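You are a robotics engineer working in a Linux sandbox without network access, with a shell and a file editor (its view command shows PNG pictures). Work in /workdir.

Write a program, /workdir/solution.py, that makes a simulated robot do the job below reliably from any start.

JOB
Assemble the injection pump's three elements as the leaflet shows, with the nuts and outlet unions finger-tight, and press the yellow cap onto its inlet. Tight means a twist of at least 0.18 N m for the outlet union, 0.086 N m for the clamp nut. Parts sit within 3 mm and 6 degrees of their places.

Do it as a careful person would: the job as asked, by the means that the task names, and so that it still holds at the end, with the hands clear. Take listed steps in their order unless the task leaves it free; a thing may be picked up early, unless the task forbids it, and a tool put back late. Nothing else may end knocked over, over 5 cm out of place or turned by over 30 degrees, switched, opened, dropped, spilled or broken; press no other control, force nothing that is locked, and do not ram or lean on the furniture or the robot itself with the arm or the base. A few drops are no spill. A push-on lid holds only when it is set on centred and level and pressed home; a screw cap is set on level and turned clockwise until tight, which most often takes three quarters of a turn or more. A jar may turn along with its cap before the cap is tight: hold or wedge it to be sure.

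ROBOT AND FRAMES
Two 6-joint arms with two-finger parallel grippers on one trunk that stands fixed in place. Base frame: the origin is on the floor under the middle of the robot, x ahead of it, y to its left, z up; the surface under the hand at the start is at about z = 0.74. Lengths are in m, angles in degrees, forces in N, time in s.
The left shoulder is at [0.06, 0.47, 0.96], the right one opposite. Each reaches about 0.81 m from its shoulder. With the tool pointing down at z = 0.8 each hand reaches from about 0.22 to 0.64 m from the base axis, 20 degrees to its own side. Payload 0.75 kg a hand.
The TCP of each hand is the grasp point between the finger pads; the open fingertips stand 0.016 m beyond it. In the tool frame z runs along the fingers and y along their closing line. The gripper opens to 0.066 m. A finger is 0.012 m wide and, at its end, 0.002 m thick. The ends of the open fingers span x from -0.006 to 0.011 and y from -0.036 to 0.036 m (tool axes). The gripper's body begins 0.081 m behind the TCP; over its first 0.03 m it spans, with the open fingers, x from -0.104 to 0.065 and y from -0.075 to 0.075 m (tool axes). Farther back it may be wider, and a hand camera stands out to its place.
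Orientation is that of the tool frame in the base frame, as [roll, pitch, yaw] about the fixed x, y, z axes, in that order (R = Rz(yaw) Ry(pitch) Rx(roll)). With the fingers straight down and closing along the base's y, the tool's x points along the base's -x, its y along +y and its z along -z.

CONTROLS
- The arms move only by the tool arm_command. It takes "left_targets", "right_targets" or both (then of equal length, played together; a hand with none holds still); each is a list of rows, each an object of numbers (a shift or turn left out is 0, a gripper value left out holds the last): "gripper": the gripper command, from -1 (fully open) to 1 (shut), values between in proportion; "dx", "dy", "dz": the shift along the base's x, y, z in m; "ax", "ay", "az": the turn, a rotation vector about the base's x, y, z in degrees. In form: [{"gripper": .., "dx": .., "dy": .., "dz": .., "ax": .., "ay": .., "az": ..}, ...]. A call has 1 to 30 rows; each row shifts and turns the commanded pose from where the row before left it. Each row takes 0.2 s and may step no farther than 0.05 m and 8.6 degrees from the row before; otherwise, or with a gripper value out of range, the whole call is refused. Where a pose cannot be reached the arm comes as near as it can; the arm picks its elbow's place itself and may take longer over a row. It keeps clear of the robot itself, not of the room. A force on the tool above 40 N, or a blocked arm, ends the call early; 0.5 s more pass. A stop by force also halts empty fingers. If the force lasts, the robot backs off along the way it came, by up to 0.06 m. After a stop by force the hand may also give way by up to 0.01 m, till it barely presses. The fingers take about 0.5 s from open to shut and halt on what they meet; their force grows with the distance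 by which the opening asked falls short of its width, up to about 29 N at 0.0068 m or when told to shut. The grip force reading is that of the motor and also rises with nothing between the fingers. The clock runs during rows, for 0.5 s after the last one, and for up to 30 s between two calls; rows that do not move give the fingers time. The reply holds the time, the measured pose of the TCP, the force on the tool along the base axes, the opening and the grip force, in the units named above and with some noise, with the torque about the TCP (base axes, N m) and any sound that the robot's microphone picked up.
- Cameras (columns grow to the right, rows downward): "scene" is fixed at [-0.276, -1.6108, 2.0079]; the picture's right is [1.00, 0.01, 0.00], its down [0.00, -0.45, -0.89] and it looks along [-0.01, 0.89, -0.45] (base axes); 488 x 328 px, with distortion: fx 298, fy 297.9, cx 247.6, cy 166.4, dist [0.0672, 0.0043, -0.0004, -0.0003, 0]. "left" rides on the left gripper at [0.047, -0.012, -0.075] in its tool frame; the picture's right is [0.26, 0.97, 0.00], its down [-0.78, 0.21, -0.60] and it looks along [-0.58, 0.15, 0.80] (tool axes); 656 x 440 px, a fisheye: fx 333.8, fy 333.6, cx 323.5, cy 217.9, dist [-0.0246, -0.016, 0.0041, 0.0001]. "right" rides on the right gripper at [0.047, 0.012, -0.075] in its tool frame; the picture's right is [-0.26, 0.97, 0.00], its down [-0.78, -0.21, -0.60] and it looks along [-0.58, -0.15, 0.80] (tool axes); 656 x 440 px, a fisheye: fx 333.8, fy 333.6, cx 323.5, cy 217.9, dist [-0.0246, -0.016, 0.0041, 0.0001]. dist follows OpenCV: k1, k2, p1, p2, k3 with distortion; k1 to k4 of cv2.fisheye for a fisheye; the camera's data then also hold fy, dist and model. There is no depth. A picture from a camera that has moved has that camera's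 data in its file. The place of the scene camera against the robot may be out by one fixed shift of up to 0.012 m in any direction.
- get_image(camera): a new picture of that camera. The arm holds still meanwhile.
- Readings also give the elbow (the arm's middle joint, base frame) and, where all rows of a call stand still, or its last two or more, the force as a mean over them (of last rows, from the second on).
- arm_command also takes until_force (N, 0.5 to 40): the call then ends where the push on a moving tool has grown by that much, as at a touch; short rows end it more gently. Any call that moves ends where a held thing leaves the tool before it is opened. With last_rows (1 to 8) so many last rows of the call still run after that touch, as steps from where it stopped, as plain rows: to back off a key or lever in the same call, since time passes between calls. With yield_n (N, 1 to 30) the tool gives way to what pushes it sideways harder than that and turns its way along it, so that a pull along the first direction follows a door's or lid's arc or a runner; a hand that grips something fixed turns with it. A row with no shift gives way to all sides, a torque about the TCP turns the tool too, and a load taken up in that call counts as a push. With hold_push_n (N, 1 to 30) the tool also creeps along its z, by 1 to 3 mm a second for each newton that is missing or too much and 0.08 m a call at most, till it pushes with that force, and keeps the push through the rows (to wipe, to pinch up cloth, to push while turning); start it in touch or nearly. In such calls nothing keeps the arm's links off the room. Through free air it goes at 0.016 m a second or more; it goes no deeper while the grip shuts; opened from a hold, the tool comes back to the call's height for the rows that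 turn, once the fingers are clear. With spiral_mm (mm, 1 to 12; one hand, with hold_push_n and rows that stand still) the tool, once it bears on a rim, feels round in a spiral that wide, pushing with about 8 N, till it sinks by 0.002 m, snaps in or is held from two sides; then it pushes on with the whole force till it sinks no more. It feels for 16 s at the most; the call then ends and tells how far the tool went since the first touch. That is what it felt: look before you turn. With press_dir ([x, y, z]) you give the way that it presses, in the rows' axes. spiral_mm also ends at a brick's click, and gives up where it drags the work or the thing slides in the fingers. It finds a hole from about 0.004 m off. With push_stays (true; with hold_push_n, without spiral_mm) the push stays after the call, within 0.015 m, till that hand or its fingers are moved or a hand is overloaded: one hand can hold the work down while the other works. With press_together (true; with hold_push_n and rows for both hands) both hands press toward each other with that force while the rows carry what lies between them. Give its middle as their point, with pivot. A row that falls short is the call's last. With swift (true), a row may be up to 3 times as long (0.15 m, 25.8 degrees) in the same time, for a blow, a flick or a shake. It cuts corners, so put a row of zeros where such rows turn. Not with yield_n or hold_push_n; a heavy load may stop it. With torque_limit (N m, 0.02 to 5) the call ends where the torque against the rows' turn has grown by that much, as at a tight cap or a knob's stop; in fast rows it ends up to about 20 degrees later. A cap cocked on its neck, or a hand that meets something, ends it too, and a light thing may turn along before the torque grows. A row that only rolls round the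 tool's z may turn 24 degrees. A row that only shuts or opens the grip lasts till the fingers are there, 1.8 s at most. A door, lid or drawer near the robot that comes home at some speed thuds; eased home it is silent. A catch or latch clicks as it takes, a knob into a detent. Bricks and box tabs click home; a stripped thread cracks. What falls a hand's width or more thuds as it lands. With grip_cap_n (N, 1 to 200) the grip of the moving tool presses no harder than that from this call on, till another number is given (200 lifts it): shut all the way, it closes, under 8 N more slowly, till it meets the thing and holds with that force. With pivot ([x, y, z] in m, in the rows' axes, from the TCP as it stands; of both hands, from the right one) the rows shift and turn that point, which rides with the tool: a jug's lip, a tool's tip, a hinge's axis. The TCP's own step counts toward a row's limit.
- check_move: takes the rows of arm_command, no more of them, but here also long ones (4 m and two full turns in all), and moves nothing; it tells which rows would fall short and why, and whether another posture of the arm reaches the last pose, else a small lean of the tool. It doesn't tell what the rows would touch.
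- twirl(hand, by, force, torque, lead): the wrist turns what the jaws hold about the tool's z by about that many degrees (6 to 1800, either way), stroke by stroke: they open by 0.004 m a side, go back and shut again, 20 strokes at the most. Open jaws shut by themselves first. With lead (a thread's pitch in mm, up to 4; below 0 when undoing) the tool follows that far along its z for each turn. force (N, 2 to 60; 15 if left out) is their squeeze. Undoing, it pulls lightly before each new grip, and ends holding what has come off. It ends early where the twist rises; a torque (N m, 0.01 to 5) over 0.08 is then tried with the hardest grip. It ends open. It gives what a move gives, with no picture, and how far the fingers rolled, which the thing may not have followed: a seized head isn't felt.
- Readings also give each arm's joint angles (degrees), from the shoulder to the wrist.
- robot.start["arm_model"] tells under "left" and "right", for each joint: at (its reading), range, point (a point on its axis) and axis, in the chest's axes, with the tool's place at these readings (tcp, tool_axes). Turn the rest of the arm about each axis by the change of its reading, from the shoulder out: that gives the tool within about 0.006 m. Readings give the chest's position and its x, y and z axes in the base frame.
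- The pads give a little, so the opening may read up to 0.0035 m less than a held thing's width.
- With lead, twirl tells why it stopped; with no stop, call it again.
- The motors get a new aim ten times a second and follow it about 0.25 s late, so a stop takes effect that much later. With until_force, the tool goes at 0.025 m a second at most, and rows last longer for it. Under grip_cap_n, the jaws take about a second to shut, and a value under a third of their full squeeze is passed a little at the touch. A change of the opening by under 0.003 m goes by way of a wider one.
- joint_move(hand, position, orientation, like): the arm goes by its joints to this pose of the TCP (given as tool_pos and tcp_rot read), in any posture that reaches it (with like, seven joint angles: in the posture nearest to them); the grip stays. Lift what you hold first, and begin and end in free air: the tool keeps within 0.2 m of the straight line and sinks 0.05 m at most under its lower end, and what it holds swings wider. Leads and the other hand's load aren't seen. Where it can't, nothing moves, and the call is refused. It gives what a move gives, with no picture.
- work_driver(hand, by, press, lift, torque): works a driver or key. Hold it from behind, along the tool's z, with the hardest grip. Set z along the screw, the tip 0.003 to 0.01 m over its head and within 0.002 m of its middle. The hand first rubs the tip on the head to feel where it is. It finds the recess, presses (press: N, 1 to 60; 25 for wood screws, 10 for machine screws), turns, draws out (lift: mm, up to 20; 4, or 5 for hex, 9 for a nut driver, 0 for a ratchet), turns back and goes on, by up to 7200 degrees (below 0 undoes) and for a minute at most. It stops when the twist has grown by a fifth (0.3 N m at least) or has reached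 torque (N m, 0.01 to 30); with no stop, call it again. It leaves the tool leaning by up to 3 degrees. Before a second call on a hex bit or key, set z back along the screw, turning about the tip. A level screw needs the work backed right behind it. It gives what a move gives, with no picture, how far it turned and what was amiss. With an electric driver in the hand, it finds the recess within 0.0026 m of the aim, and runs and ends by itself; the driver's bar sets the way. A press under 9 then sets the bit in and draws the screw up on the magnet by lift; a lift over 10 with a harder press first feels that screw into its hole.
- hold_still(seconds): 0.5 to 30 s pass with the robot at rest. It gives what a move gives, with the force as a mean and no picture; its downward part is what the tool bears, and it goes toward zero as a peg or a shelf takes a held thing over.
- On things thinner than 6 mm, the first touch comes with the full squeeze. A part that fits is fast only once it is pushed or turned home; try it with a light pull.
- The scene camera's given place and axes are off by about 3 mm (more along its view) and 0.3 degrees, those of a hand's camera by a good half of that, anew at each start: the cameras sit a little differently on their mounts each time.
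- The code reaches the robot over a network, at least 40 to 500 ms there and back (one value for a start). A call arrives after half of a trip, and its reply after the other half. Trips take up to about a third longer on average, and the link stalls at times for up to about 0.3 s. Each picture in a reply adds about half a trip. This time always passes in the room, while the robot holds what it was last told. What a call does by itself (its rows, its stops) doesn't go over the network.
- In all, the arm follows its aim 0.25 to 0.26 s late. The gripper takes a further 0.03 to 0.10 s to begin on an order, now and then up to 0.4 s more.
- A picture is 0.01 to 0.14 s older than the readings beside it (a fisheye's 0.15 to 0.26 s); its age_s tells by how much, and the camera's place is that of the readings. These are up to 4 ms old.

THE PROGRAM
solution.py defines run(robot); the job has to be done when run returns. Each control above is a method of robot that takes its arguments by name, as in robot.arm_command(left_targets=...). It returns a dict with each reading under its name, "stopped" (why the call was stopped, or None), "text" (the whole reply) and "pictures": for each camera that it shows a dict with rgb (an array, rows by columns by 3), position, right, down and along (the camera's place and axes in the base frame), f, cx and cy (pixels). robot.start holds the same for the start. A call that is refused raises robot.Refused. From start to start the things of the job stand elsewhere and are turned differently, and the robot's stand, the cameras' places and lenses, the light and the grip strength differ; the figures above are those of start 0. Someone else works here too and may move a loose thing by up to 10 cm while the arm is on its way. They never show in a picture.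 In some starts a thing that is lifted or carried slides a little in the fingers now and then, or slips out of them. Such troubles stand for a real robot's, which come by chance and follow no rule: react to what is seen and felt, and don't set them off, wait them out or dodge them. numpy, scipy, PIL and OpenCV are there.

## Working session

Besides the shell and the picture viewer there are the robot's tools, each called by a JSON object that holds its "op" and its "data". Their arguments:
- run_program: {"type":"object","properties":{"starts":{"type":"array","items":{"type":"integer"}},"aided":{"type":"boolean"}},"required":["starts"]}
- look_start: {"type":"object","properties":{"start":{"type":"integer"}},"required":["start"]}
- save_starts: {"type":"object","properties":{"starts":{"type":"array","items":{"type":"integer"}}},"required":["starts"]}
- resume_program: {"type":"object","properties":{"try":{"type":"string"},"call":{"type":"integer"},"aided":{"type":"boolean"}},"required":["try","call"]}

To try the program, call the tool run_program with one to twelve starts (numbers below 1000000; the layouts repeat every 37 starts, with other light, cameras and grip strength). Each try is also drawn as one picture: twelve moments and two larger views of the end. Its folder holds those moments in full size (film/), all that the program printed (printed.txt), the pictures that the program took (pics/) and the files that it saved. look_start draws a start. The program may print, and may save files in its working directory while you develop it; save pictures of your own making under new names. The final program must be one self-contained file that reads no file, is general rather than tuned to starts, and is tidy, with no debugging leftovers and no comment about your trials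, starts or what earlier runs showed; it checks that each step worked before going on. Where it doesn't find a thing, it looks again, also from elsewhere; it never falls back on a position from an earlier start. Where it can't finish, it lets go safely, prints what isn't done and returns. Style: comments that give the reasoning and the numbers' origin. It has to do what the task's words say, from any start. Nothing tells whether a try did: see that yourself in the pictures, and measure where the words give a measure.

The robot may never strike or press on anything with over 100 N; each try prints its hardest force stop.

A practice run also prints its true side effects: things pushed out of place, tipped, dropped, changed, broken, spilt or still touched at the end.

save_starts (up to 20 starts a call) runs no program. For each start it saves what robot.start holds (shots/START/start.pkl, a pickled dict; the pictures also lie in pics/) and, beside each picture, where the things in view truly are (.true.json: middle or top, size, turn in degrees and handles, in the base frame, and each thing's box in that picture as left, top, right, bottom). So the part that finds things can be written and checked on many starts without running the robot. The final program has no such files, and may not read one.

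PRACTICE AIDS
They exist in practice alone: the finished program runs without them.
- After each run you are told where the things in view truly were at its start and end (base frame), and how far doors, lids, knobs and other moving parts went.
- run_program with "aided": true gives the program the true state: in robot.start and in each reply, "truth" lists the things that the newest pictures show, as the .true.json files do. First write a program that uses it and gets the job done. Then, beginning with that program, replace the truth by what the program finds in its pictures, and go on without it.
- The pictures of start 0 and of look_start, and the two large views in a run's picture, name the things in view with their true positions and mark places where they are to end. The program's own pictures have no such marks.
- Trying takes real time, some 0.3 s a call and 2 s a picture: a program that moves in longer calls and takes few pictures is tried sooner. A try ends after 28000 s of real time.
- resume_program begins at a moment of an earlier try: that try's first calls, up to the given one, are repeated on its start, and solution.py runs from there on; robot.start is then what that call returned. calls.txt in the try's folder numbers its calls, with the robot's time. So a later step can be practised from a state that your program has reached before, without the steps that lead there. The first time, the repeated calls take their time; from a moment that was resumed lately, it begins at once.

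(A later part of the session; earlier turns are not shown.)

```bash
cd /workdir && cat src/60_handle.py
```

```text
# ---------------------------------------------------------------- picking a part up and putting it in

class Place:
    """Where a part belongs, in the pump's frame. Given in mm, kept in m.

    entry: the height above its home at which it can first touch something.
    stop: the height at which it is let go, or at which its thread takes.
    twist: the torque in N m that counts as tight."""

    def __init__(self, kind, x, y, z, entry, stop, pitch=0, twist=0):
        self.kind, self.pose = kind, pose(np.array([x, y, z]) * MM)
        self.entry, self.stop, self.pitch, self.twist = entry * MM, stop * MM, pitch * MM, twist
        self.name = kind.name + (' at y = %d mm' % y if kind.count > 1 else '')

    def is_home(self, placed):
        """Whether a part with this pose is well within the 3 mm and 6 degrees that the task allows."""
        return (np.linalg.norm(placed[:3, 3] - self.pose[:3, 3]) < 2.8 * MM and tilt_of(placed) < 5 * DEG
                and abs(wrap(yaw_of(placed), np.pi)) * self.kind.keyed < 5 * DEG)


class Hands(Planner):
    """The moves that handle one part."""

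    def inspect(self, view, part):
        """Measure a loose part anew from close up. Since it was last seen, it may have been moved."""
        kind, ways = part.kind, view.camera[:3, :2].T
        starts = [start @ spun(angle) for angle in kind.turns for start in around(part.pose, ways * 3.5 * MM)]
        if gleams(kind, part.pose[:3, 2]):
            fit, least = resting_fit([view], part, self.bodies(part)), 0.3
        else:
            fit, least = measure(view, kind, starts, part.prior(), self.bodies(part)), 0.45
            # One picture leaves the depth open. That comes from what was known, not from where the fit began.
            pull = part.prior()[:, :3] @ gap(part.pose, fit.pose)[:3]
            fit.pose = nudge(fit.pose, np.linalg.solve(fit.information + part.prior(), pull))
        note('inspect', gap(fit.pose, part.pose) * U6, fit.match, fit.count, Truth(view, kind, fit.pose, self))
        if not fit.sure(least, 15):
            self.loose.remove(part)
            self.refuted.append(part)
            raise Trouble('the %s is no longer where it was' % kind.name)
        for rack in self.layout:
            rack.pose = fit.pose if rack.pose is part.pose else rack.pose
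        part.pose = fit.pose

    def fetch(self, plan):
        """Pick a part up. Gives the plan for the rest of its way."""
        arm, part, kind = self.use(plan.arm.hand), plan.part, plan.part.kind
        note('fetch', arm.hand, kind.name, plan.merit, np.arccos(-plan.grip[2, 2]) / DEG, heading_of(plan.goal @ plan.grip) / DEG, tilt_of(part.pose) / DEG, tilt_of(plan.goal) / DEG)
        self.focus = part.middle
        self.misses.append((arm, part.pose @ plan.grip))        # until the jaws have the part
        self.travel(arm, backed(part.pose @ plan.grip, STAND_OFF), plan.width + SPARE)
        self.inspect(arm.look(), part)
        tool = part.pose @ plan.grip
        if not self.will_do(arm, tool, arm.opening, [part]):
            raise Trouble('the %s has to be gripped another way' % kind.name)
        arm.glide(lifted(tool, 1 * MM), 7 * MM)
        arm.hone(tool, PAD, 1.2 * MM, 1.5 * MM)
        arm.rest()
        arm.jaws(0)
        note('closed', arm.width / MM, gap(arm.tool, tool) * U6)
        self.loose.remove(part)
        if not 0.5 < arm.width / plan.width < 1.5:
            self.refuted.append(part)
            raise Trouble('the jaws did not close on the %s as they should' % kind.name)
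        self.misses.pop()
        # The jaws have centred it, and turned a hexagon to lie flat on them.
        held = inverse(arm.tool) @ part.pose
        held[1, 3] -= apply(held, apply(plan.grip, PAD))[1]
        turned = spun(wrap(heading_of(plan.grip), STROKE) * (kind.period == STROKE and plan.width == kind.width))
        arm.held = Part(kind, held @ turned)
        arm.glide(lifted(arm.tool, 40 * MM), 4 * MM)
        self.in_hand(arm, arm.look())
        return plan._replace(goal=plan.goal @ turned)

    def in_hand(self, arm, view):
        """Measure the held part. It can slide down between the pads; a heavy one can do so far, and swing."""
        kind, expected = arm.held.kind, arm.tool @ arm.held.pose
        across, pad = arm.tool[:3, 1], apply(arm.tool, PAD)
        ahead = np.cross(across, UP) / np.linalg.norm(np.cross(across, UP))
        axes = np.c_[ahead, across, np.cross(ahead, across)]
        prior = about(np.diag(1 / np.array([1 * MM, 0.25 * MM, 1.5 * MM, 1 * DEG, 2 * DEG, 2 * DEG]) ** 2),
                      axes, pad - expected[:3, 3])

        def starts(slides, swings=(0,), spins=(0,)):
            return [pose(pad + axes[:, 2] * slide * MM, turn(across * swing * DEG)) @ pose(-pad) @ expected @ spun(spin)
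                    for spin in spins for swing in swings for slide in slides]

        whole = View(view.picture, view.camera)     # the part lies in front of the fingers
        fit = measure(whole, kind, starts((0, -2, 2, -4, 4, -6, -8)), prior)
        if fit.match < 0.5 and kind.mass > 0.1:
            wider = (starts(range(-10, -40, -2)) + starts((0, -3), spins=kind.turns[1:])
                     + starts((0, -3, -6), swings=sorted(range(-30, 31, 4), key=abs)))
            fit = best_fit([whole], kind.shape, wider, prior, fit=fit)
        note('in hand', gap(fit.pose, expected) * U6, fit.match, fit.count, Truth(view, kind, fit.pose, self))
        if fit.sure(0.38, 15):
            arm.held.pose = inverse(arm.tool) @ fit.pose
        return whole

    def carry(self, arm, tool):
        """Take the held part to a pose over the pump.

        A barrel or union would bounce far, so it goes low and by the open front, where it stays within reach."""
        front = pose(-0.125 * self.pump[:3, 3] * (1 - UP) / np.linalg.norm(self.pump[:2, 3])) @ tool
        drops = np.arange((front @ arm.held.pose)[2, 3] - TABLE - 45 * MM, 0, -15 * MM)
        for porch in (lifted(front, -drop) for drop in drops if arm.held.kind in (BARREL, UNION)):
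            if (all(map(comfortable, map(arm.joints_for, (porch, front))))
                    and self.room_along(arm, [porch], arm.width) > 20 * MM):
                self.travel(arm, porch)
                self.travel(arm, front)
                break
        self.travel(arm, tool)

    def pump_in(self, view, part):
        """The pump's pose as this picture has it, which cancels what is left of the arm's errors here."""
        fit = Fit([view], self.assembly, self.pump, firm(1.5 * MM, 0.15 * DEG), [(part.kind.shape, part.pose)],
                  reaches=(6, 4, 3, 2))
        note('pump', gap(fit.pose, self.pump) * U6, fit.match, fit.count)
        return fit.pose if fit.sure(0.4, 60) else self.pump

    def peer(self, arm, place, swing):
        """A picture of a place from some way off, from a direction swung out to the arm's side."""
        middle = apply(self.pump @ place.pose, (place.kind.height + place.entry / 2) * UP)
        heading = bearing(arm.hand, middle) - MIRROR[arm.hand] * swing
        tools = [facing(middle, heading, lean * DEG, 0, 0.235) for lean in (35, 42, 49)]    # leaning adds reach
        return self.pictures(arm, [next((tool for tool in tools if comfortable(arm.joints_for(tool))), tools[-1])])[0]

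    def gauge(self, arm, place, both):
        """Measure the held part, and give the pump's pose as this arm has to go by it.

        One camera tells depth poorly, so the other one may be asked as well. The plate needs that one
        alone, as it hides the pump from the hand that holds it."""
        kind, pump, views = place.kind, self.pump, []
        view = arm.look()
        whole = self.in_hand(arm, view)
        held = Part(kind, arm.tool @ arm.held.pose)
        if kind is not PLATE:
            pump, views = self.pump_in(view, held), [whole]
        if both or kind is PLATE:
            view = self.peer(self.other(arm), place, 15 * DEG)
            self.use(arm.hand)
            view.camera = pump @ inverse(self.pump_in(view, held)) @ view.camera
            for hull in finger_hulls(arm.width):
                view.cover(apply(inverse(view.camera) @ arm.tool, hull), 1)
            fit = best_fit(views + [view], kind.shape, around(held.pose, np.eye(3) * 2.5 * MM), firm(2 * MM, 1 * DEG),
                           [(self.assembly, pump)])
            note('watched', gap(fit.pose, held.pose) * U6, fit.match, fit.count)
            if fit.sure(0.4, 40):
                arm.held.pose = inverse(arm.tool) @ fit.pose
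        return pump

    def set_down(self, arm, goal):
        """Put the held part on the table or its rack."""
        part = Part(arm.held.kind, goal)
        self.focus = part.middle
        self.travel(arm, lifted(goal, 30 * MM) @ inverse(arm.held.pose))
        self.in_hand(arm, arm.look())
        tool = goal @ inverse(arm.held.pose)
        arm.glide(lifted(tool, 6 * MM), 6 * MM)
        with contextlib.suppress(Trouble):      # what meets the table early is down too
            arm.hone(lifted(tool, 5 * MM), PAD, 1.5 * MM, 3 * MM)
            arm.glide(lifted(tool, -2.5 * MM), 3 * MM)
        placed = arm.tool @ arm.held.pose
        note('down', gap(placed, goal) * U6)
        self.let_go(arm)
        if part.stands:
            self.loose.append(Part(part.kind, pose([*placed[:2, 3], goal[2, 3]], rot_z(yaw_of(placed)))))
        elif part.kind is CAP and tilt_of(goal) > 45 * DEG:
            # What may rock or roll is looked for again. But from the side, a cap's two ends look alike.
            self.loose.append(part)

    def put_away(self, arm):
        """Put the held part down as handily as the grip allows."""
        def merit(goal):
            return self.rate(arm, goal @ grip, arm.width, [part]) - self.disorder(Part(part.kind, goal), spots)

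        part, grip, spots = arm.held, inverse(arm.held.pose), self.free_spots(arm.held, arm.tool[:3, 3])
        self.set_down(arm, max(self.rests(part.kind, spots, True, heading_of(grip)), key=merit))

    def let_go(self, arm):
        arm.rest()
        arm.held = None
        arm.jaws(min(arm.width + SPARE, FULL_OPENING))
        arm.glide(backed(arm.tool, STAND_OFF))

    def sink(self, arm, place, home):
        """Go down in stages, so that a part caught on a rim bears a few newtons only, and rub it free."""
        def height():
            return (arm.tool @ arm.held.pose)[2, 3] - home[2, 3]

        def tool(level):
            return lifted(home, level) @ inverse(arm.held.pose)

        arm.hone(tool(place.entry + 4 * MM), arm.held.pose[:3, 3], 0.6 * MM, 2 * MM,
                 place.kind.radius * place.kind.keyed)
        radii, goal, lowest = [1 * MM, 1.7 * MM, 2.4 * MM], place.entry + 1 * MM, place.stop - 2 * MM
        while goal > lowest:
            goal = max(goal - 11 * MM, lowest)
            arm.glide(tool(goal), 2.5 * MM)
            note('  at', goal / MM, gap(arm.tool @ arm.held.pose, home)[:5] * U6[:5])
            while height() > goal + 4.5 * MM:
                if not radii:
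                    return False
                self.rub(arm, tool(max(goal - 1 * MM, height() - 6 * MM)), radii.pop(0))
                arm.glide(tool(goal - 1 * MM), 2.5 * MM)
                note('  rubbed', gap(arm.tool @ arm.held.pose, home)[:5] * U6[:5])
        return True

    def rub(self, arm, tool, radius):
        """Move the held part round in a small circle, turning it a little to and fro."""
        foot = pose(apply(tool, arm.held.pose[:3, 3]))
        twist = min(radius / arm.held.kind.radius, 3 * DEG) * arm.held.kind.keyed
        moves = [pose(radius * rot_z(a)[:, 0], rot_z(twist * np.sin(2.5 * a))) for a in np.arange(12) * 45 * DEG]
        arm.follow(arm.path_for(foot @ move @ inverse(foot) @ tool for move in moves))

    def locate(self, view, place):
        """The best fit of the part anywhere between its entry and its home, with its pose in the pump's frame."""
        kind = place.kind
        pump = self.pump_in(view, Part(kind, self.pump @ place.pose))
        starts = [pump @ lifted(place.pose, height) @ spun(yaw)
                  for height in np.arange(0, place.entry + 2 * MM, 2.5 * MM)
                  for yaw in kind.turns if height < 10 * MM or not (yaw and kind.keyed)]
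        fit = measure(view, kind, starts, firm([1 * MM, 1 * MM, 1.5 * MM], 2 * DEG, 8 * DEG), [(self.assembly, pump)])
        note('locate', gap(inverse(pump) @ fit.pose, place.pose) * U6, fit.match, fit.count, Truth(view, kind, fit.pose, self))
        fit.pose = inverse(pump) @ fit.pose
        return fit

    def swing(self, arm, placed, grip, first, last):
        """Joint angles that carry a grip round its part's axis, from one angle to another."""
        rows = 2 + int(abs(last - first) / (14 * DEG))
        shares = (eased(rows) + np.linspace(0, 1, rows + 1)[1:]) / 2
        return arm.path_for(placed @ spun(first + share * (last - first)) @ grip for share in shares)

    def run_down(self, plan, place, height, first):
        """Turn a nut or union down its thread, flat by flat. Tells whether it came tight.

        height: about how far it has to go. first: the angle at which the jaws now meet its flats.
        The arm leans too far to use its roll joint, so the whole hand swings round the thread. When the
        part stops, its corners force the jaws apart, which takes the full grip times the length of a flat:
        0.2 N m for the nut and 0.4 N m for the union, twice what is asked. For the last strokes the hand
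        goes in thirds, so as to stop as soon as that is certain."""
        arm, kind, last, lift, signs = plan.arm, place.kind, -STROKE / 2, 0, 0
        for _ in range(int(6 * height / place.pitch) + 20):
            placed, careful = lifted(plan.goal, max(height, 0) + lift), height < place.pitch / 2
            arm.rest()
            now = wrap(heading_of(arm.tool) - heading_of(placed @ plan.grip))
            back = self.swing(arm, placed, plan.grip, now, first)
            on = [] if careful else self.swing(arm, placed, plan.grip, first, last)
            # The jaws take three rows to open clear of the corners, and three to shut.
            arm.play([arm.aim] + arm.aims_for(back + back[-1:] * 3 + on),
                     [kind.width + 11 * MM] * (len(back) + 3) + [0] * (len(on) + 1), swift=True)
            width, high = arm.width, apply(arm.tool, PAD)[2] - apply(placed @ plan.grip, PAD)[2] + lift
            note('~', height / MM, arm.width / MM, arm.reply[arm.hand + '_torque'][2], high / MM, lift / MM, Truth(arm, kind, plan.goal, self))
            if not 0.85 < width / kind.width < 1.25:
                return False        # the jaws are not on the hexagon
            angles = np.linspace(first, last, 2 + int((first - last) / (21 * DEG)))
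            for before, after in zip(angles, angles[1:]) if careful else ():
                arm.follow(self.swing(arm, placed, plan.grip, before, after))
                torque, slid_off = arm.reply[arm.hand + '_torque'][2], arm.width < 0.85 * kind.width
                note('   ~', arm.width / MM, torque)
                # While the part turns freely, the width keeps within 0.3 mm and friction reads as under 0.12 N m.
                # Both may stray, friction up to 0.2 N m, so a weaker sign has to come twice running.
                signs = signs + 1 if slid_off or arm.width > width + 0.45 * MM or torque > 0.12 + place.twist else 0
                if signs == 2 or torque > 0.2 + 1.2 * place.twist:
                    return True
                if slid_off:
                    break
                width = min(width, arm.width)
            height -= place.pitch * (first - last) / (2 * np.pi)
            first, lift = STROKE / 2, np.clip(lift - 0.5 * high, -4 * MM, 4 * MM)
        return False
```

```bash
cd /workdir && cat src/50_bench.py
```

```text
# ---------------------------------------------------------------- the bench: what stands where, and ways between

def room(points, bodies, enough, floor=TABLE):
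    """Per set of points (last axes: points, xyz), the distance to the table or the nearest body, up to enough."""
    flat = points.reshape(-1, 3)
    least = np.minimum(points[..., 2] - floor, enough).ravel()
    low, high = flat.min(0), flat.max(0)
    for prisms, placed in bodies:
        axis = placed[:3, 2]
        for prism in prisms:
            if isinstance(prism, Mark):
                continue
            middle = apply(placed, [*prism.at, (prism.low + prism.high) / 2])
            reach = (prism.high - prism.low) / 2 * np.abs(axis) + prism.extent * np.sqrt(1.0001 - axis ** 2) + enough
            if np.all((low - reach < middle) & (middle < high + reach)):
                near = np.flatnonzero(flat[:, 2] < middle[2] + reach[2])
                near = near[np.all(np.abs(flat[near] - middle) < reach, axis=1)]
                least[near] = np.minimum(least[near], prism.distance(apply(inverse(placed), flat[near])))
    return least.reshape(points.shape[:-1]).min(-1)


def comfortable(q, slack=0):
    """Whether a posture keeps off the joint stops, the straight elbow and the straight wrist."""
    return q is not None and bool(np.all((q + slack > np.radians([-160, -95, 33, -165, 12, -165]))
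                                         & (q - slack < np.radians([160, 67, 170, 165, 120, 165]))))


def bulges(arm, midway):
    """Joint angles to add halfway along a swing, from the lowest arc to the highest.

    A held part goes round things on the robot's side rather than over them, so that it would not fall far."""
    inward = -rot_z(bearing(arm.hand, forward(arm.hand, midway)[:3, 3]))[:, 0]
    tuck = np.r_[0, np.linalg.lstsq(jacobian(arm.hand, midway)[:3, 1:3], inward, rcond=None)[0], 0, 0, 0]
    ways = [0] + [way for way in np.array([50, 100, 150]) * MM if arm.held and comfortable(midway + way * tuck)]
    return [way * tuck - rise * DEG * np.eye(6)[1] for rise in (0, 2, 4, 7, 10, 15, 21, 28) for way in ways]


def facing(target, heading, lean, roll, distance):
    """A tool pose from which the camera sees the target just below the fingertips."""
    axes = leaning(heading, lean) @ rot_z(roll)
    return pose(target - axes @ (distance * rot_y(-18 * DEG)[:, 2] + [0.047, 0, -0.075]), axes)


class Bench:
    """What the robot knows of the table, and moves that keep clear of it all."""

    def __init__(self, robot):
        self.arms = {hand: Arm(robot, hand) for hand in HANDS}
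        self.calibration = Calibration(self.arms.values())
        self.loose = []
        self.layout = []                # the parts as they were laid out, which tells where their holders are
        self.first_views = []           # the table as it was before the work
        self.unfound = {}               # what the last hunt left missing
        self.refuted = []               # parts that a search gave, but that a close look did not find
        self.misses = []                # grips that failed: arm and tool pose
        self.built = {}                 # per place on the pump, the part there with its pose in the pump's frame
        self.assembly = PUMP            # the pump with these, as one shape
        self.focus = np.array([0.5, 0, TABLE])      # where the work last was, and a search begins

    @property
    def pump(self):
        return self.calibration.pump

    def record(self, place, part):
        """Note the part at a place. Only those that fit snugly give edges to go by."""
        self.built[place] = part
        self.assembly = PUMP + [prism.moved(each.pose, plain=each.kind not in (BARREL, SEAT))
                                for each in self.built.values() for prism in each.kind.shape]

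    def bodies(self, *but):
        """Shape and pose of all that can be in the way, but for these loose parts."""
        return ([(TRUNK, np.eye(4))] + ([] if self.pump is None else [(self.assembly, self.pump)])
                + [(part.kind.holder, part.pose) for part in self.layout]
                + [(part.kind.shape, part.pose) for part in self.loose if part not in but])

    def room_along(self, arm, tools, opening):
        points = gripper_points(round(opening, 3))
        if arm.held:
            points = np.vstack([points, apply(arm.held.pose, arm.held.kind.points)])
        return room(np.array([apply(tool, points) for tool in tools]), self.bodies(), 30 * MM)

    def use(self, hand):
        """The arm of this hand, once the other one is out of its way."""
        self.park(self.other(self.arms[hand]))
        return self.arms[hand]

    def other(self, arm):
        return self.arms[HANDS[arm.hand == 'left']]

    def park(self, arm):
        if not arm.parked:
            self.travel(arm, pose(SHOULDER[arm.hand] * [0, 0.9, 0] + [0.28, 0, TABLE + 0.29], leaning(0, 0)))
            arm.parked = True

    def travel(self, arm, tool, opening=None):
        """Swing to a pose by the joints, in as low an arc as clears everything."""
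        goal, start, arcs = arm.path_for([tool])[0], arm.q, []
        for bulge in bulges(arm, (start + goal) / 2):
            sweep = np.abs(goal - start).max() + 2 * np.abs(bulge).max()
            share = eased(int(sweep / ((4.5 if arm.held else 6) * DEG)) + 4)[:, None]
            across = share ** 2 * (3 - 2 * share) if bulge.any() else share
            path = start + across * (goal - start) + np.sin(np.pi * share) * bulge
            tools = [arm.tool_at(q, arm.errors) for q in np.vstack([start, path])]
            free = self.room_along(arm, tools, max(arm.width, opening or 0))
            places = np.array([each[:3, 3] for each in tools])
            # 25 mm of room for the arm's lag, except near the ends, where it moves slowly.
            needed = np.minimum.reduce([free[end] - 2 * MM + 0.2 * np.linalg.norm(places - places[end], axis=1)
                                        for end in (0, -1)])
            arcs.append(((free - np.minimum(needed, 25 * MM)).min(), path))
            if arcs[-1][0] >= 0:
                break
        spare, path = max(arcs, key=lambda arc: arc[0])
        higher = lifted(arm.tool, 50 * MM)
        if spare < 0 and higher[2, 3] < TABLE + 0.2 and comfortable(arm.joints_for(higher)):
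            arm.glide(higher)
            return self.travel(arm, tool, opening)
        note('travel short of room', spare / MM) if spare < 0 else None
        note('carried', np.array([apply(arm.tool_at(q, arm.errors), arm.held.pose[:3, 3]) for q in path[np.linspace(0, len(path) - 1, 7).astype(int)]]).T.ravel() / MM) if arm.held else None
        arm.opening, arm.trim = arm.opening if opening is None else opening, np.zeros(6)
        arm.follow(path)

    def survey_poses(self, hand, shifted=False):
        """Views from 0.2 m over the arm's side of the table: high enough for the tallest thing."""
        side = -MIRROR[hand]
        spots = [(0.38, 0.22, 0), (0.38, 0.39, 0), (0.48, 0.39, 5), (0.58, 0.39, 12), (0.58, 0.22, 15), (0.48, 0.21, 5)]
        if shifted:
            spots = [(0.33, 0.08, 0), (0.28, 0.14, -15), (0.28, 0.38, -15), (0.33, 0.3, 0), (0.42, 0.49, 0),
                     (0.56, 0.48, 10), (0.62, 0.31, 20), (0.52, 0.3, 5)]
        return [pose([x, side * y, TABLE + 0.21], leaning(0, lean * DEG)) for x, y, lean in spots]

    def pictures(self, arm, tools):
        views = []
        for tool in tools:
            self.travel(arm, tool, FULL_OPENING)
            views.append(arm.look())
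        return views

    def sight_pump(self, arm, view):
        """Calibrate on one more picture of the bare pump."""
        view.camera = arm.tool_at(view.q, arm.errors) @ arm.mount
        fit = spot_pump(view, self.pump)
        if fit:
            self.calibration.add(arm, view, fit)
            self.calibration.solve(afresh=True)
        return bool(fit)

    def calibrate(self, hand):
        """Survey one side of the table and calibrate that arm on the pump. Gives the survey's views."""
        arm, side = self.use(hand), -MIRROR[hand]
        views = self.pictures(arm, self.survey_poses(hand))
        if not arm.measure_mount(views):
            views += self.pictures(arm, self.survey_poses(hand, shifted=True))
            arm.measure_mount(views)
        views += self.pictures(arm, [pose([0.38, 0.07 * side, TABLE + 0.23], leaning(0, 0))])
        for x, y, heading in ((0.47, 0.1, -15), (0.4, 0.05, -30), (0.5, 0.25, -10), (0.45, -0.02, -45)):
            if self.pump is None:
                tool = pose([x, y * side, TABLE + 0.28], leaning(heading * side * DEG, 27 * DEG))
                self.sight_pump(arm, self.pictures(arm, [tool])[0])
        if self.pump is None:
            raise Trouble('the pump was not found')
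        # Widely different wrist postures tell the joints' offsets apart.
        middle, missed, seen = self.pump[:3, 3], [], 0
        for swing, lean, roll in ((0, 35, -35), (28, 44, 0), (-18, 46, -10), (-25, 38, 30),
                                  (15, 38, 30), (10, 42, -20)):
            tool = facing(middle, bearing(hand, middle) + side * swing * DEG, lean * DEG, side * roll * DEG, 0.215)
            if seen < 4 and comfortable(arm.joints_for(tool)):
                missed += self.pictures(arm, [tool])
                # A picture that gave nothing may do so now that the camera's pose is known better.
                left = [view for view in missed[::-1] if not self.sight_pump(arm, view)]
                seen, missed = seen + len(missed) - len(left), left
        if seen < 3:
            raise Trouble('the %s arm could not be calibrated on the pump' % hand)
        return views

    def survey(self):
        views = {hand: self.calibrate(hand) for hand in HANDS}
        for hand, arm in self.arms.items():
            for view in views[hand]:
                view.camera = arm.tool_at(view.q, arm.errors) @ arm.mount
        self.search(views['left'] + views['right'], 0)
        self.hunt()
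        self.first_views = views['left'] + views['right']

    def missing(self):
        """Per kind, how many parts are unaccounted for."""
        known = [*self.loose, *self.built.values(), *(arm.held for arm in self.arms.values() if arm.held)]
        counts = {kind: kind.count - sum(part.kind is kind for part in known) for kind in KINDS}
        return {kind: count for kind, count in counts.items() if count > 0}

    def doubt(self, part):
        """What speaks against a find: a close look refuted it, or its edges were there from the first."""
        def among(parts):
            return sum(old.kind is part.kind and np.linalg.norm(old.middle - part.middle) < 8 * MM for old in parts)

        views = [] if among(self.layout) else nearest(self.first_views, part.middle)
        before = resting_fit(views, part, [(PUMP_BODY, self.pump)]).match
        # Stubby parts look much the same any way up, above all in silhouette, and far more often they are upright.
        unusual = (0.1 * (tilt_of(part.pose) > 135 * DEG and part.kind is not CAP)
                   + {SEAT: 0.12, NUT: 0.35}.get(part.kind, 0) * gleams(part.kind, part.pose[:3, 2]))
        return 0.15 * among(self.refuted) + max(before - 0.2, 0) + unusual

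    def gone(self, part, views):
        """Whether the views show that a part has left its spot. In place it matches by 0.5 or more."""
        near = [view for view in nearest(views, part.middle) if np.linalg.norm(view.camera[:3, 3] - part.middle) < 0.4]
        fit = resting_fit(near, part, self.bodies(part))
        return fit.count >= 30 and fit.match < 0.4

    def search(self, views, least):
        """Take note of the missing parts that these views show at least so convincingly.

        At first all are as they were laid out; later they may have fallen."""
        scan = Scan(views, self.pump, self.layout)
        # What falls may knock others aside.
        self.loose = [part for part in self.loose if not self.gone(part, views)]
        for part in self.loose:
            scan.claim(part)
        for kind, count in self.missing().items():
            found = [(rating - self.doubt(part), part, laid_out) for rating, part, laid_out
                     in scan.candidates(kind, kind.stances if self.first_views else kind.stances[:1], count)]
            for rating, part, laid_out in sorted(found, key=lambda entry: -entry[0]):
                note('  candidate', kind.name, rating, self.doubt(part), part.middle / MM, tilt_of(part.pose) / DEG, Truth(views, kind, part.pose, self)) if least else None
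                if rating > least and kind in self.missing() and scan.claim(part, kind.holder * laid_out):
                    note('found', kind.name, rating, part.middle / MM) if least else None
                    self.loose.append(part)
                    self.layout += [Part(kind, part.pose)] * (not self.first_views)

    def hunt(self):
        """Look for what is missing in ever more pictures, beginning where the work last was.

        Until the whole table has been seen, only a clear find counts. If the last hunt was in vain,
        even a poor one is worth a close look."""
        posts = [(hand, tool) for hand in HANDS for tool in self.survey_poses(hand) + self.survey_poses(hand, True)]
        posts.sort(key=lambda post: np.linalg.norm(post[1][:2, 3] - self.focus[:2] + [0.04, 0]))
        views, lowest = [], 0.15 if self.missing() == self.unfound else 0.42
        for batch, least in ((posts[:4], 0.68), (posts[4:12], 0.58), (posts[12:], lowest)):
            if self.missing():
                for hand, tool in sorted(batch, key=lambda post: post[0]):
                    views += self.pictures(self.use(hand), [tool])
                self.search(views, least)
        self.unfound = self.missing()
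```

```bash
cd /workdir && cat src/55_plan.py src/70_job.py
```

```text
# ---------------------------------------------------------------- choosing how to grip

SPARE = 14 * MM         # how much wider than a part the jaws open
STAND_OFF = 65 * MM     # from here the camera sees a part whole, just below the fingertips
STROKE = 60 * DEG       # from one pair of a hexagon's flats to the next
SPINS = np.arange(36) * 10 * DEG

# grip: the tool's pose in the part's frame. width: the part's between the pads. goal: its pose when put down.
Plan = collections.namedtuple('Plan', 'merit arm part grip width goal')


def best(plans):
    """The plan of the highest merit, or one with no arm if none will do."""
    return max([Plan(-np.inf, *[None] * 5), *plans], key=lambda plan: plan.merit)


def backed(tool, distance):
    return tool @ pose((0, 0, -distance))


def heading_of(tool):
    return np.arctan2(-tool[0, 1], tool[1, 1])


def grips(kind, anyhow):
    """Ways to grip a part: tool pose, width, and turns of that round the part, each with what speaks against it.

    To be fitted, a part is held near its top with the camera underneath, and a hexagon by its flats.
    Just to be moved or stood up, it may be held anyhow."""
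    if kind is PLATE:
        # Across the plate near its middle, or its weight would swing it. The hand leans along it, and to fit
        # it also to the side, which keeps the shoulder off its stop. On the bare table it has to grip high.
        ways = itertools.product((-6, -10, -14), (0, 5.5), (50, 46, 54), (10, 6, 14))
        for offset, height, lean, side in [(0, 5.5, lean, 0) for lean in range(0, 51, 10)] if anyhow else ways:
            grip = pose(np.array([0, offset, height]) * MM, rot_y(-side * DEG) @ leaning(90 * DEG, lean * DEG))
            against = (abs(offset + 6) + height + abs(lean - 50) + abs(side - 10)) / 3 * (not anyhow)
            yield grip @ pose(-PAD), kind.width, [(0, against), (np.pi, against)]
        # By the web between two holes, for which it may lie farther off.
        for offset, lean in itertools.product((-25, 25), range(-10, 61, 10)) if anyhow else ():
            grip = pose(np.array([0, offset, 5.5]) * MM, leaning(0, lean * DEG))
            yield grip @ pose(-PAD), 18 * MM, [(0, 0), (np.pi, 0)]
        return
    for rank, (height, width) in enumerate(kind.holds if anyhow else kind.holds[:1]):
        leans = range(15, 56, 5)
        if anyhow:      # from the end that the hold is nearer to, or from the side
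            leans = [-90, -75, *range(-60, 75, 5), 80, 90] if height > 0.4 * kind.height else range(125, 181, 10)
        askew = np.abs(wrap(SPINS, STROKE)) / DEG * (kind.period == STROKE and width == kind.width)
        for lean in leans:
            # The steeper the camera looks down, the better it sees into holes.
            against = min(abs(lean - 15) / 15, 2.5) - 1 + 2 * rank + askew / 5
            spins = [pair for pair, off in zip(zip(SPINS, against), askew) if anyhow or off < 1]
            yield pose(height * UP, leaning(0, lean * DEG)) @ pose(-PAD), width, spins


class Planner(Bench):
    """Rates ways to pick a part up and put it down."""

    def clearance(self, tools, opening, but=()):
        """The gripper's room in these poses. The fingertips may come close to the table, but not bear on it."""
        points = gripper_points(round(opening, 3))
        placed, floor = np.array([apply(tool, points) for tool in tools]), TABLE - 5 * MM * (points[:, 2] > 0)
        return min(room(placed, self.bodies(*but), 8 * MM, floor).min(), 2 * MM + 3 * (placed[..., 2].min() - TABLE))

    def will_do(self, arm, tool, opening, but=()):
        """Whether a planned pose is still fair, now that the part has been measured anew."""
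        return comfortable(arm.joints_for(tool), 5 * DEG) and self.clearance([tool], opening, but) > -4 * MM

    def rate(self, arm, tool, width, but, rise=45 * MM, sweep=0, slide=None):
        """Merit of a grip, with the ways there and away, and with a sweep round the part's axis or a slide.

        It is the room for the gripper in mm, up to 8, less something for a stretched or twisted arm
        and for each time that such a grip has failed."""
        if tool[2, 2] > -np.cos(65 * DEG) or not comfortable(arm.joints_for(tool)):
            return -np.inf
        pad = pose(apply(tool, PAD))
        away = -STAND_OFF * tool[:3, 2] if slide is None else slide
        tools = [tool, pose(away / 3) @ tool, pose(away) @ tool, lifted(tool, rise)]
        tools += [pad @ spun(share * sweep) @ inverse(pad) @ tool for share in (-0.5, -0.25, 0.25, 0.5) if sweep]
        joints = list(itertools.takewhile(comfortable, map(arm.joints_for, tools)))
        if len(joints) < len(tools):
            return -np.inf
        elbow, wrist = np.min(joints, 0)[[2, 4]] / DEG
        twist = abs(wrap(heading_of(tool) - bearing(arm.hand, tool[:3, 3]))) / DEG
        failures = sum(arm is other and np.abs(gap(tool, old) / np.repeat([10 * MM, 15 * DEG], 3)).max() < 1
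                       for other, old in self.misses)
        return (self.clearance(tools, width + SPARE, but) / MM - 3 * failures
                + min(elbow - 50, 0) / 5 + min(wrist - 30, 0) / 8 - min(twist, 80) / 40)

    def plan(self, arm, part, holds, goals, drawback, **way):
        """The best way for an arm to take a part to one of the goals, turned about its own axis as need be."""
        options = []
        for grip, width, spins in holds:
            picks = [(self.rate(arm, part.pose @ spun(spin) @ grip, width, [part]), spin, against)
                     for spin, against in spins]
            for goal in goals if max(picks)[0] > -3 else ():
                put = self.rate(arm, goal @ grip, width, [part], **way)
                options += [Plan(min(pick, put) + (pick + put) / 4 - against - drawback(goal @ spun(-spin)),
                                 arm, part, spun(spin) @ grip, width, goal @ spun(-spin))
                            for pick, spin, against in picks if min(pick, put) > -3]
        return best(options)

    def plan_fitting(self, parts, place):
        """The best way to take one of these parts straight to a place on the pump."""
        def drawback(goal):
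            return np.inf if place.kind.keyed and abs(wrap(yaw_of(inverse(home) @ goal), np.pi)) > DEG else 0

        home = self.pump @ lifted(place.pose, 0 if place.pitch else place.stop)
        goals = [home @ spun(spin) for spin in (SPINS[::18] if place.kind is PLATE else SPINS)]
        return best(self.plan(arm, part, grips(place.kind, False), goals, drawback,
                              rise=place.entry + 12 * MM, sweep=STROKE * bool(place.pitch))
                    for arm in self.arms.values() for part in parts)

    def free_spots(self, part, near):
        """Two bare spots: one in the middle, which both arms reach, and one that is handier for the nearer arm."""
        def clearance(spot):
            points = apply(pose(spot + 10 * MM * UP, self.pump[:3, :3]), part.kind.points * [1, 1, 0])
            return room(points, self.bodies(part), 70 * MM, floor=0)

        return [max((np.array([x, side + y, TABLE]) for y in (0.02, -0.02, 0.06, -0.07, 0.11, -0.12)
                     for x in (0.38, 0.35)), key=clearance) for side in (0, np.copysign(0.23, near[1]))]

    def rests(self, kind, spots, fallen, spin=0):
        """Poses in which a part that is gripped with this spin can be put down.

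        If a fallen one cannot be turned quite upright, it may be left to rock back from well short of
        where it would tip, or go on its side. The plate has its rack, where the fingers can reach below it."""
        stances = [np.eye(4)]
        if fallen and kind is not PLATE:
            rock = 0.75 * (np.arctan2(kind.shape[0].extent, kind.height / 2) - 8 * DEG)
            stances += [kind.stance(tilt) @ spun(-90 * DEG - spin) for tilt in (rock, -rock, tilt_of(kind.stances[1]))]
        return ([pose(spot, self.pump[:3, :3] @ rot_z(yaw)) @ pose(Part(kind, stance).middle * (UP - 1)) @ stance
                 for spot in spots[:1 + fallen] for stance in stances for yaw in SPINS[::2]]
                + [rack.pose @ spun(half) for rack in self.layout if rack.kind is kind is PLATE for half in (0, np.pi)])

    def disorder(self, part, spots):
        """How far a part is from handy. That is upright at the first spot and turned as on the pump, or on its rack.

        On its side, it best lies with its foot pointing away from the robot."""
        if any(rack.kind is part.kind is PLATE and np.linalg.norm(rack.middle - part.middle) < 3 * MM
               for rack in self.layout):
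            return -4
        away = 2 * [*(np.linalg.norm((part.middle - spots)[:, :2], axis=1) < 40 * MM), True].index(True)
        askew = part.kind.keyed * abs(wrap(yaw_of(inverse(self.pump) @ part.pose), np.pi)) / (15 * DEG)
        if tilt_of(part.pose) < 45 * DEG:
            return away + askew + 3 * (tilt_of(part.pose) > 3 * DEG)
        return away + 16 + 4 * part.pose[0, 2] + 12 * (tilt_of(part.pose) > 135 * DEG)

    def plan_shift(self, part):
        """The best way to make a part handier. It may take a step on its side to get upright."""
        def drawback(goal):
            disorder = self.disorder(Part(part.kind, goal), spots)
            return disorder if disorder < present - 1 else np.inf

        spots = self.free_spots(part, part.middle)
        present = np.inf if part.pose[2, 3] > self.pump[2, 3] - 50 * MM else self.disorder(part, spots)
        goals = self.rests(part.kind, spots, fallen=not part.stands) if present > 1 else []
        return best(self.plan(arm, part, grips(part.kind, True), goals, drawback) for arm in self.arms.values())

    def handiness(self, part, placed):
        """The merit of the best grip on a part if it had this pose, and nothing loose were in the way."""
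        return max(self.rate(arm, placed @ spun(spin) @ grip, width, self.loose) for arm in self.arms.values()
                   for grip, width, spins in grips(part.kind, not part.stands) for spin, _ in spins)

    def way_out(self, part):
        """The shortest slide over the bare table to where a part can be gripped well, or None."""
        points = apply(part.pose, part.kind.points)
        lengths = np.arange(25, 90, 15) * MM if points[:, 2].min() < TABLE + 3 * MM else ()
        for length in lengths:
            slides = [length * rot_z(heading)[:, 0] for heading in SPINS[::2]]
            merits = [room(np.linspace(points, points + slide, 5)[1:], self.bodies(part), 4 * MM, 0).min() > 3 * MM
                      and self.handiness(part, pose(slide) @ part.pose) for slide in slides]
            if max(merits) > 5:
                return slides[np.argmax(merits)]

    def plan_raking(self, part, start, slide):
        """The best way to hold a long part by its top and draw its foot along a slide, at a slant if need be.

        start: where the middle of what pushes is to begin. That lies 6 mm up from the foot."""
        plans, turns = [], [turn(slant * DEG * rot_z(way)[:, 0]) for slant in (20, 35) for way in SPINS[::3]]
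        for rake in (other for other in self.loose if other.kind in (BARREL, UNION) and other is not part):
            holds = [hold for hold in grips(rake.kind, True) if apply(hold[0], PAD)[2] > 50 * MM][::2]
            goals = [backed(pose(start, axes), 6 * MM) @ spun(spin) for axes in [np.eye(3), *turns] for spin in SPINS]
            free = room(np.array([apply(goal, rake.kind.points) for goal in goals]), self.bodies(rake), 3 * MM)
            goals = list(itertools.compress(goals, free > 2 * MM))
            plans += [self.plan(arm, rake, holds, goals, lambda goal: 3 * tilt_of(goal), slide=slide)
                      for arm in self.arms.values()]
        return best(plans)


# ---------------------------------------------------------------- the job

# The leaflet's order. The middle union goes first, while its neighbours are not yet in the way.
PLACES = ([Place(BARREL, 0, y, -36, entry=36, stop=0) for y in ELEMENTS]
          + [Place(PLATE, 0, 0, 7, entry=23, stop=7)]
          + [Place(NUT, 0, y, 13, entry=16, stop=7.6, pitch=1.25, twist=0.086) for y in STUDS]
          + [Place(SEAT, 0, y, 11, entry=13, stop=5) for y in ELEMENTS]
          + [Place(VALVE, 0, y, 19, entry=14, stop=2) for y in ELEMENTS]
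          + [Place(SPRING, 0, y, 40, entry=6, stop=0) for y in ELEMENTS[::-1]]
          + [Place(UNION, 0, y, 17, entry=41, stop=6, pitch=1.5, twist=0.18) for y in (0, -50, 50)]
          + [Place(CAP, *INLET, -15, entry=13, stop=5)])


class Job(Hands):
    def __init__(self, robot):
        super().__init__(robot)
        self.begun = None       # the plan by which a part may have been left at the present place

    def bring(self, place):
        """Pick up a part for a place with an arm that can put it there. Gives the plan followed."""
        for _ in range(6):
            if self.missing() != self.unfound or not any(part.kind is place.kind for part in self.loose):
                self.hunt()
            parts = [part for part in self.loose if part.kind is place.kind]
            if not parts:
                raise Trouble('no %s was found' % place.kind.name)
            plan = self.plan_fitting(parts, place)
            note('plan', plan.merit)
            # With less than about 2 mm of room, it is worth moving the part or a neighbour first.
            shift = self.detour(parts, place, plan) if plan.merit < 2 else None
            if shift:
                self.set_down(shift.arm, self.fetch(shift).goal)
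            elif plan.arm:
                return self.fetch(plan)
            elif not any(map(self.rake, parts)):
                break
        raise Trouble('no %s can be gripped' % place.kind.name)

    def detour(self, parts, place, plan):
        """A plan to make one of these parts handier, or else to clear a neighbour away. None if neither helps."""
        def distance(other):
            return min(np.linalg.norm(other.middle - part.middle) for part in parts)

        shift = best(map(self.plan_shift, parts))
        if shift.arm and (not plan.arm or shift.merit > max(plan.merit, 0)):
            return shift
        for other in sorted((other for other in self.loose if other not in parts), key=distance)[:3]:
            self.loose.remove(other)
            without = best([self.plan_fitting(parts, place), *map(self.plan_shift, parts)])
            self.loose.append(other)
            shift = self.plan_shift(other) if without.merit > plan.merit + 2 else best([])
            if shift.merit > max(plan.merit, 0):
                return shift

    def rake(self, part):
        """Push a part that no hand can get at to a better spot, with a long part. Tells whether there is a way."""
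        slide = self.way_out(part)
        if slide is None:
            return False
        # The rake's foot, 22 mm wide, comes down a little behind the part and passes just over the table.
        run_up = unit(slide) * (((part.middle - apply(part.pose, part.kind.points)) @ unit(slide)).max() + 16 * MM)
        slide = slide + unit(slide) * 10 * MM
        plan = self.plan_raking(part, (part.middle - run_up) * (1 - UP) + (TABLE + 18 * MM) * UP, slide)
        note('rake', part.kind.name, part.middle / MM, slide / MM, plan.merit)
        if plan.merit < 0:
            return False
        arm, start = plan.arm, self.fetch(plan).goal
        self.travel(arm, lifted(start, 40 * MM) @ inverse(arm.held.pose))
        self.in_hand(arm, arm.look())
        tool = start @ inverse(arm.held.pose)
        arm.glide(tool, 6 * MM)
        arm.hone(tool, arm.held.pose[:3, 3], 1.5 * MM, 3 * MM)
        part.pose = pose(slide) @ part.pose
        arm.glide(pose(slide) @ tool, 4 * MM)
        arm.glide(lifted(arm.tool, 40 * MM), 6 * MM)
        self.put_away(arm)
        # It may have slid off to the side, so it is looked for.
        self.loose.remove(part)
        self.focus = part.middle
        self.hunt()
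        return True

    def bring_forward(self):
        """Get out what stands too far behind the pump, while that is still low and there are parts to rake with."""
        def moved(part):
            shift = self.plan_shift(part)
            if shift.merit > 0:
                self.set_down(shift.arm, self.fetch(shift).goal)
            return shift.merit > 0 or self.rake(part)

        for _ in range(4):
            behind = [part for part in self.loose if 0 < (part.middle - self.pump[:3, 3])[0]
                      and abs((part.middle - self.pump[:3, 3])[1]) < 0.19]
            if not any(self.handiness(part, part.pose) < 1 and moved(part) for part in behind):
                break

    def insert(self, plan, place):
        """Lower the held part to its stop."""
        def tool(height):
            return lifted(home, height) @ inverse(arm.held.pose)

        arm, turned = plan.arm, spun(yaw_of(inverse(self.pump) @ plan.goal))
        home = self.pump @ place.pose @ turned
        self.focus = home[:3, 3]
        self.carry(arm, tool(place.entry + 30 * MM))
        for again in range(3):
            arm.glide(tool(place.entry + 8 * MM), 7 * MM)
            home = self.gauge(arm, place, both=again) @ place.pose @ turned
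            slid = np.linalg.norm(apply(arm.held.pose @ plan.grip, PAD) - PAD)
            if slid > 10 * MM and place.pitch or not self.will_do(arm, tool(place.stop), arm.width):
                raise Trouble('the %s sits badly in the jaws' % place.kind.name)
            self.begun, arm.heard = plan._replace(goal=home), ''
            if self.sink(arm, place, home):
                return
        raise Trouble('the %s does not go in' % place.kind.name)

    def fasten(self, plan, place):
        """Fasten the part that is held at its stop, and let go. Tells whether it is fast."""
        arm, fast = plan.arm, True
        if place.pitch:
            # Half a stroke with a light push starts the thread.
            start = lifted(plan.goal, place.stop - 3 * MM)
            arm.follow(arm.path_for(start @ spun(-share * STROKE / 2) @ inverse(arm.held.pose) for share in eased(8)))
            arm.held = None
            fast = self.run_down(plan, place, place.stop - place.pitch / 12, STROKE / 2)
        for force in (4, 8, 12, 16) if place.kind is CAP else ():
            if 'snap' not in arm.heard:
                arm.press(force)
                note('pressed', force, arm.heard)
        self.let_go(arm)
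        return arm.heard.rfind('snap') > arm.heard.rfind('pop') if place.kind is CAP else fast

    def sightings(self, arm, place):
        """What is seen at a place: first from where the hand has let go, then against other backgrounds."""
        if place.kind is not PLATE:
            yield self.locate(arm.look(), place)
        for viewer, swing in ((arm, -15), (arm, 15), (self.other(arm), 15)):
            yield self.locate(self.peer(self.use(viewer.hand), place, swing * DEG), place)

    def examine(self, arm, place, fast):
        """The pose of the part at a place, or None if it is not there."""
        kind, fits = place.kind, []
        # The black barrel and the glossy union show faint edges. What came tight or snapped on was also felt.
        clear = 0.44 if kind in (BARREL, UNION) or fast and kind in (NUT, CAP) else 0.55
        for fit in self.sightings(arm, place):
            if fit.sure(clear, 35) and (not fast or place.is_home(fit.pose)):
                return fit.pose
            fits += [fit] * fit.sure(0.38, 35)
        fit = max(fits, key=lambda fit: fit.match, default=None)
        if fit and fit.match < clear:
            # So faint a likeness counts only if the part is nowhere on the table.
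            self.hunt()
            if kind not in self.missing():
                return None
            print('%s: seen only faintly' % place.name)
        return fit.pose if fit else None

    def settle(self, plan, place, fast):
        """See that the part at a place is home. One on its thread is turned on; any other is loose again."""
        kind = place.kind
        for _ in range(3):
            seen = self.examine(self.use(plan.arm.hand), place, fast)
            if seen is None:
                self.begun = None
                raise Trouble('the %s is not in its place' % kind.name)
            if fast and place.is_home(seen):
                return self.record(place, Part(kind, place.pose @ spun(yaw_of(seen) * (not kind.keyed))))
            height = seen[2, 3] - place.pose[2, 3]
            if not place.pitch or height > place.stop + 3 * MM:
                self.loose.append(Part(kind, self.pump @ pose(seen[:3, 3], rot_z(yaw_of(seen)))))
                raise Trouble('the %s does not sit right' % kind.name)
            arm, height = self.use(plan.arm.hand), np.clip(height, 0, place.stop)
            tool = lifted(plan.goal, height) @ plan.grip
            self.travel(arm, backed(tool, STAND_OFF), kind.width + SPARE)
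            arm.glide(tool, 7 * MM)
            first = wrap(yaw_of(inverse(plan.goal) @ self.pump @ seen), STROKE)
            fast = self.run_down(plan, place, height - 1 * MM, first)       # the height seen may be 1 mm out
            self.let_go(arm)
        raise Trouble('the %s does not come tight' % kind.name)

    def attempt(self, place):
        fast = not place.pitch and place.kind is not CAP
        if not self.built and not self.begun:
            self.bring_forward()
        if not (self.begun and place.kind in self.missing()):
            self.insert(self.bring(place), place)
            fast = self.fasten(self.begun, place)
        self.settle(self.begun, place, fast)

    def withdraw(self, arm):
        """Get a hand away from whatever it was at, with its part if it still has that."""
        held, arm.held = arm.held, None
        if held:
            arm.jaws(0)
        if held and arm.width > EMPTY:
            arm.held = held
        else:
            self.focus = apply(arm.tool, PAD) if held else self.focus
            arm.jaws(arm.opening or min(arm.width + SPARE, FULL_OPENING))
        away = lifted(arm.tool, 50 * MM) if arm.held else backed(arm.tool, 40 * MM)
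        if comfortable(arm.joints_for(away), 8 * DEG) and away[2, 3] < TABLE + 0.3:
            arm.glide(away, 4 * MM)
        if arm.held:
            self.in_hand(arm, arm.look())

    def clear_hands(self):
        """After trouble: withdraw, and put down what is still held."""
        for arm in self.arms.values():
            if not arm.parked:
                self.withdraw(arm)
        for arm in self.arms.values():
            if arm.held:
                kind, self.begun = arm.held.kind, None
                self.put_away(self.use(arm.hand))
                # A cap that gave trouble may be the other way up than was thought, so it is looked for again.
                self.loose = [part for part in self.loose if not part.kind is kind is CAP]

    def mount(self, place):
        """Try a place up to ten times, but not beyond the same trouble four times in a row."""
        self.begun, troubles = None, []
        while len(troubles) < 10 and troubles[-4:] != troubles[-1:] * 4 or not troubles:
            try:
                if troubles:
                    self.clear_hands()
                return self.attempt(place)
            except Trouble as trouble:
                troubles.append(str(trouble))
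                print('%s: %s' % (place.name, trouble))
                note_trouble(self)
        raise Trouble('the %s could not be fitted' % place.name)

    def retire(self):
        """Put down what is held and take both hands away."""
        for _ in range(3):
            try:
                self.clear_hands()
                for arm in self.arms.values():
                    self.park(arm)
                return
            except Trouble as trouble:
                print('Clearing the hands: %s' % trouble)


def run(robot):
    job = Job(robot)
    try:
        job.survey()
        for place in PLACES:
            job.mount(place)
    except Trouble as trouble:
        left = [place.name for place in PLACES if place not in job.built]
        print('Stopped: %s. Not done: %s.' % (trouble, ', '.join(left)))
    job.retire()
```

```bash
cd /workdir && cat dev/fs.py | head -40; ls runs/051_start0 | head -30; grep -h -A3 "fetch.*plate" runs/051_start{0,21,39}/printed.txt | cut -c1-260 | head -30; grep -h "carried" runs/051_start0/printed.txt | cut -c1-220 | tail -8; grep -n -i "plate" runs/050_*/printed.txt | grep -v "^.*fetch" | cut -c1-170 | grep -i -E "slip|left|lost|no longer|dropped|found" | head -20
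```

```text
# helpers for search tests on stored hunts
from harness import *
import harness
from dbg import overlay
class Z: start=pickle.load(open('/workdir/shots/0/start.pkl','rb'))
def hunt_views(run,a,b): return [loadview(run,n) for n in viewlist(run) if a<n<=b]
def bench(run,ck):
    n,B=undump(f'/workdir/runs/{run}/ck_{ck}.pkl',None); hasattr(B,'first_views') and refresh(B); return B
def to_base(B,p): return apply(B.pump,np.array(p)-TRUE_PUMP)
def crops(V,spot,count=8,half=60,k=2.5,bodies=()):
    vs=sorted((v for v in V if v.shows(v.project(spot[None]))[0]),key=lambda v:np.linalg.norm(v.camera[:3,3]-spot))[:count]; ims=[]
    for v in vs:
        c=v.project(spot[None])[0].astype(int); im=cv2.copyMakeBorder(v.rgb,half,half,half,half,cv2.BORDER_CONSTANT)[c[1]:c[1]+2*half,c[0]:c[0]+2*half]
        im=cv2.resize(np.ascontiguousarray(im[:,:,::-1]),None,fx=k,fy=k,interpolation=cv2.INTER_CUBIC)
        for pr,T in bodies:
            for p in (edge_rows(v,pr,T)[1]-c+half+0.5)*k-0.5: cv2.circle(im,tuple(np.rint(p).astype(int)),1,(0,0,255),-1)
        im=np.ascontiguousarray(im[::-1,::-1]); cv2.putText(im,'%d %.0f'%(v.n,1000*np.linalg.norm(v.camera[:3,3]-spot)),(3,14),0,0.5,(0,255,255),1); ims.append(im)
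    return ims
def save(ims,cols=4,f='/workdir/pics/m1.png'):
    ims=list(ims)
    while len(ims)%cols: ims.append(ims[0]*0)
    cv2.imwrite(f,np.vstack([np.hstack(ims[i:i+cols]) for i in range(0,len(ims),cols)]))
def truths(V,name):
    T={}
    for v in V:
        for t in v.truth or []:
            if name in t['name']: T[tuple(t['centre'])]=t
    return list(T.values())
calls.txt
ck_p00.pkl
ck_p01.pkl
ck_p02.pkl
ck_p03.pkl
ck_p04.pkl
ck_p05.pkl
ck_p06.pkl
ck_p07.pkl
ck_p08.pkl
ck_p09.pkl
ck_p10.pkl
ck_p11.pkl
ck_p12.pkl
ck_p13.pkl
ck_p14.pkl
ck_p15.pkl
ck_p16.pkl
ck_p17.pkl
ck_p18.pkl
ck_survey.pkl
ck_trouble103.pkl
ck_trouble158.pkl
ck_trouble256.pkl
ck_trouble306.pkl
ck_trouble403.pkl
ck_trouble451.pkl
ck_trouble469.pkl
ck_trouble471.pkl
ck_trouble473.pkl
runs/050_start52/printed.txt:1:clamp plate: the clamp plate slipped out
```

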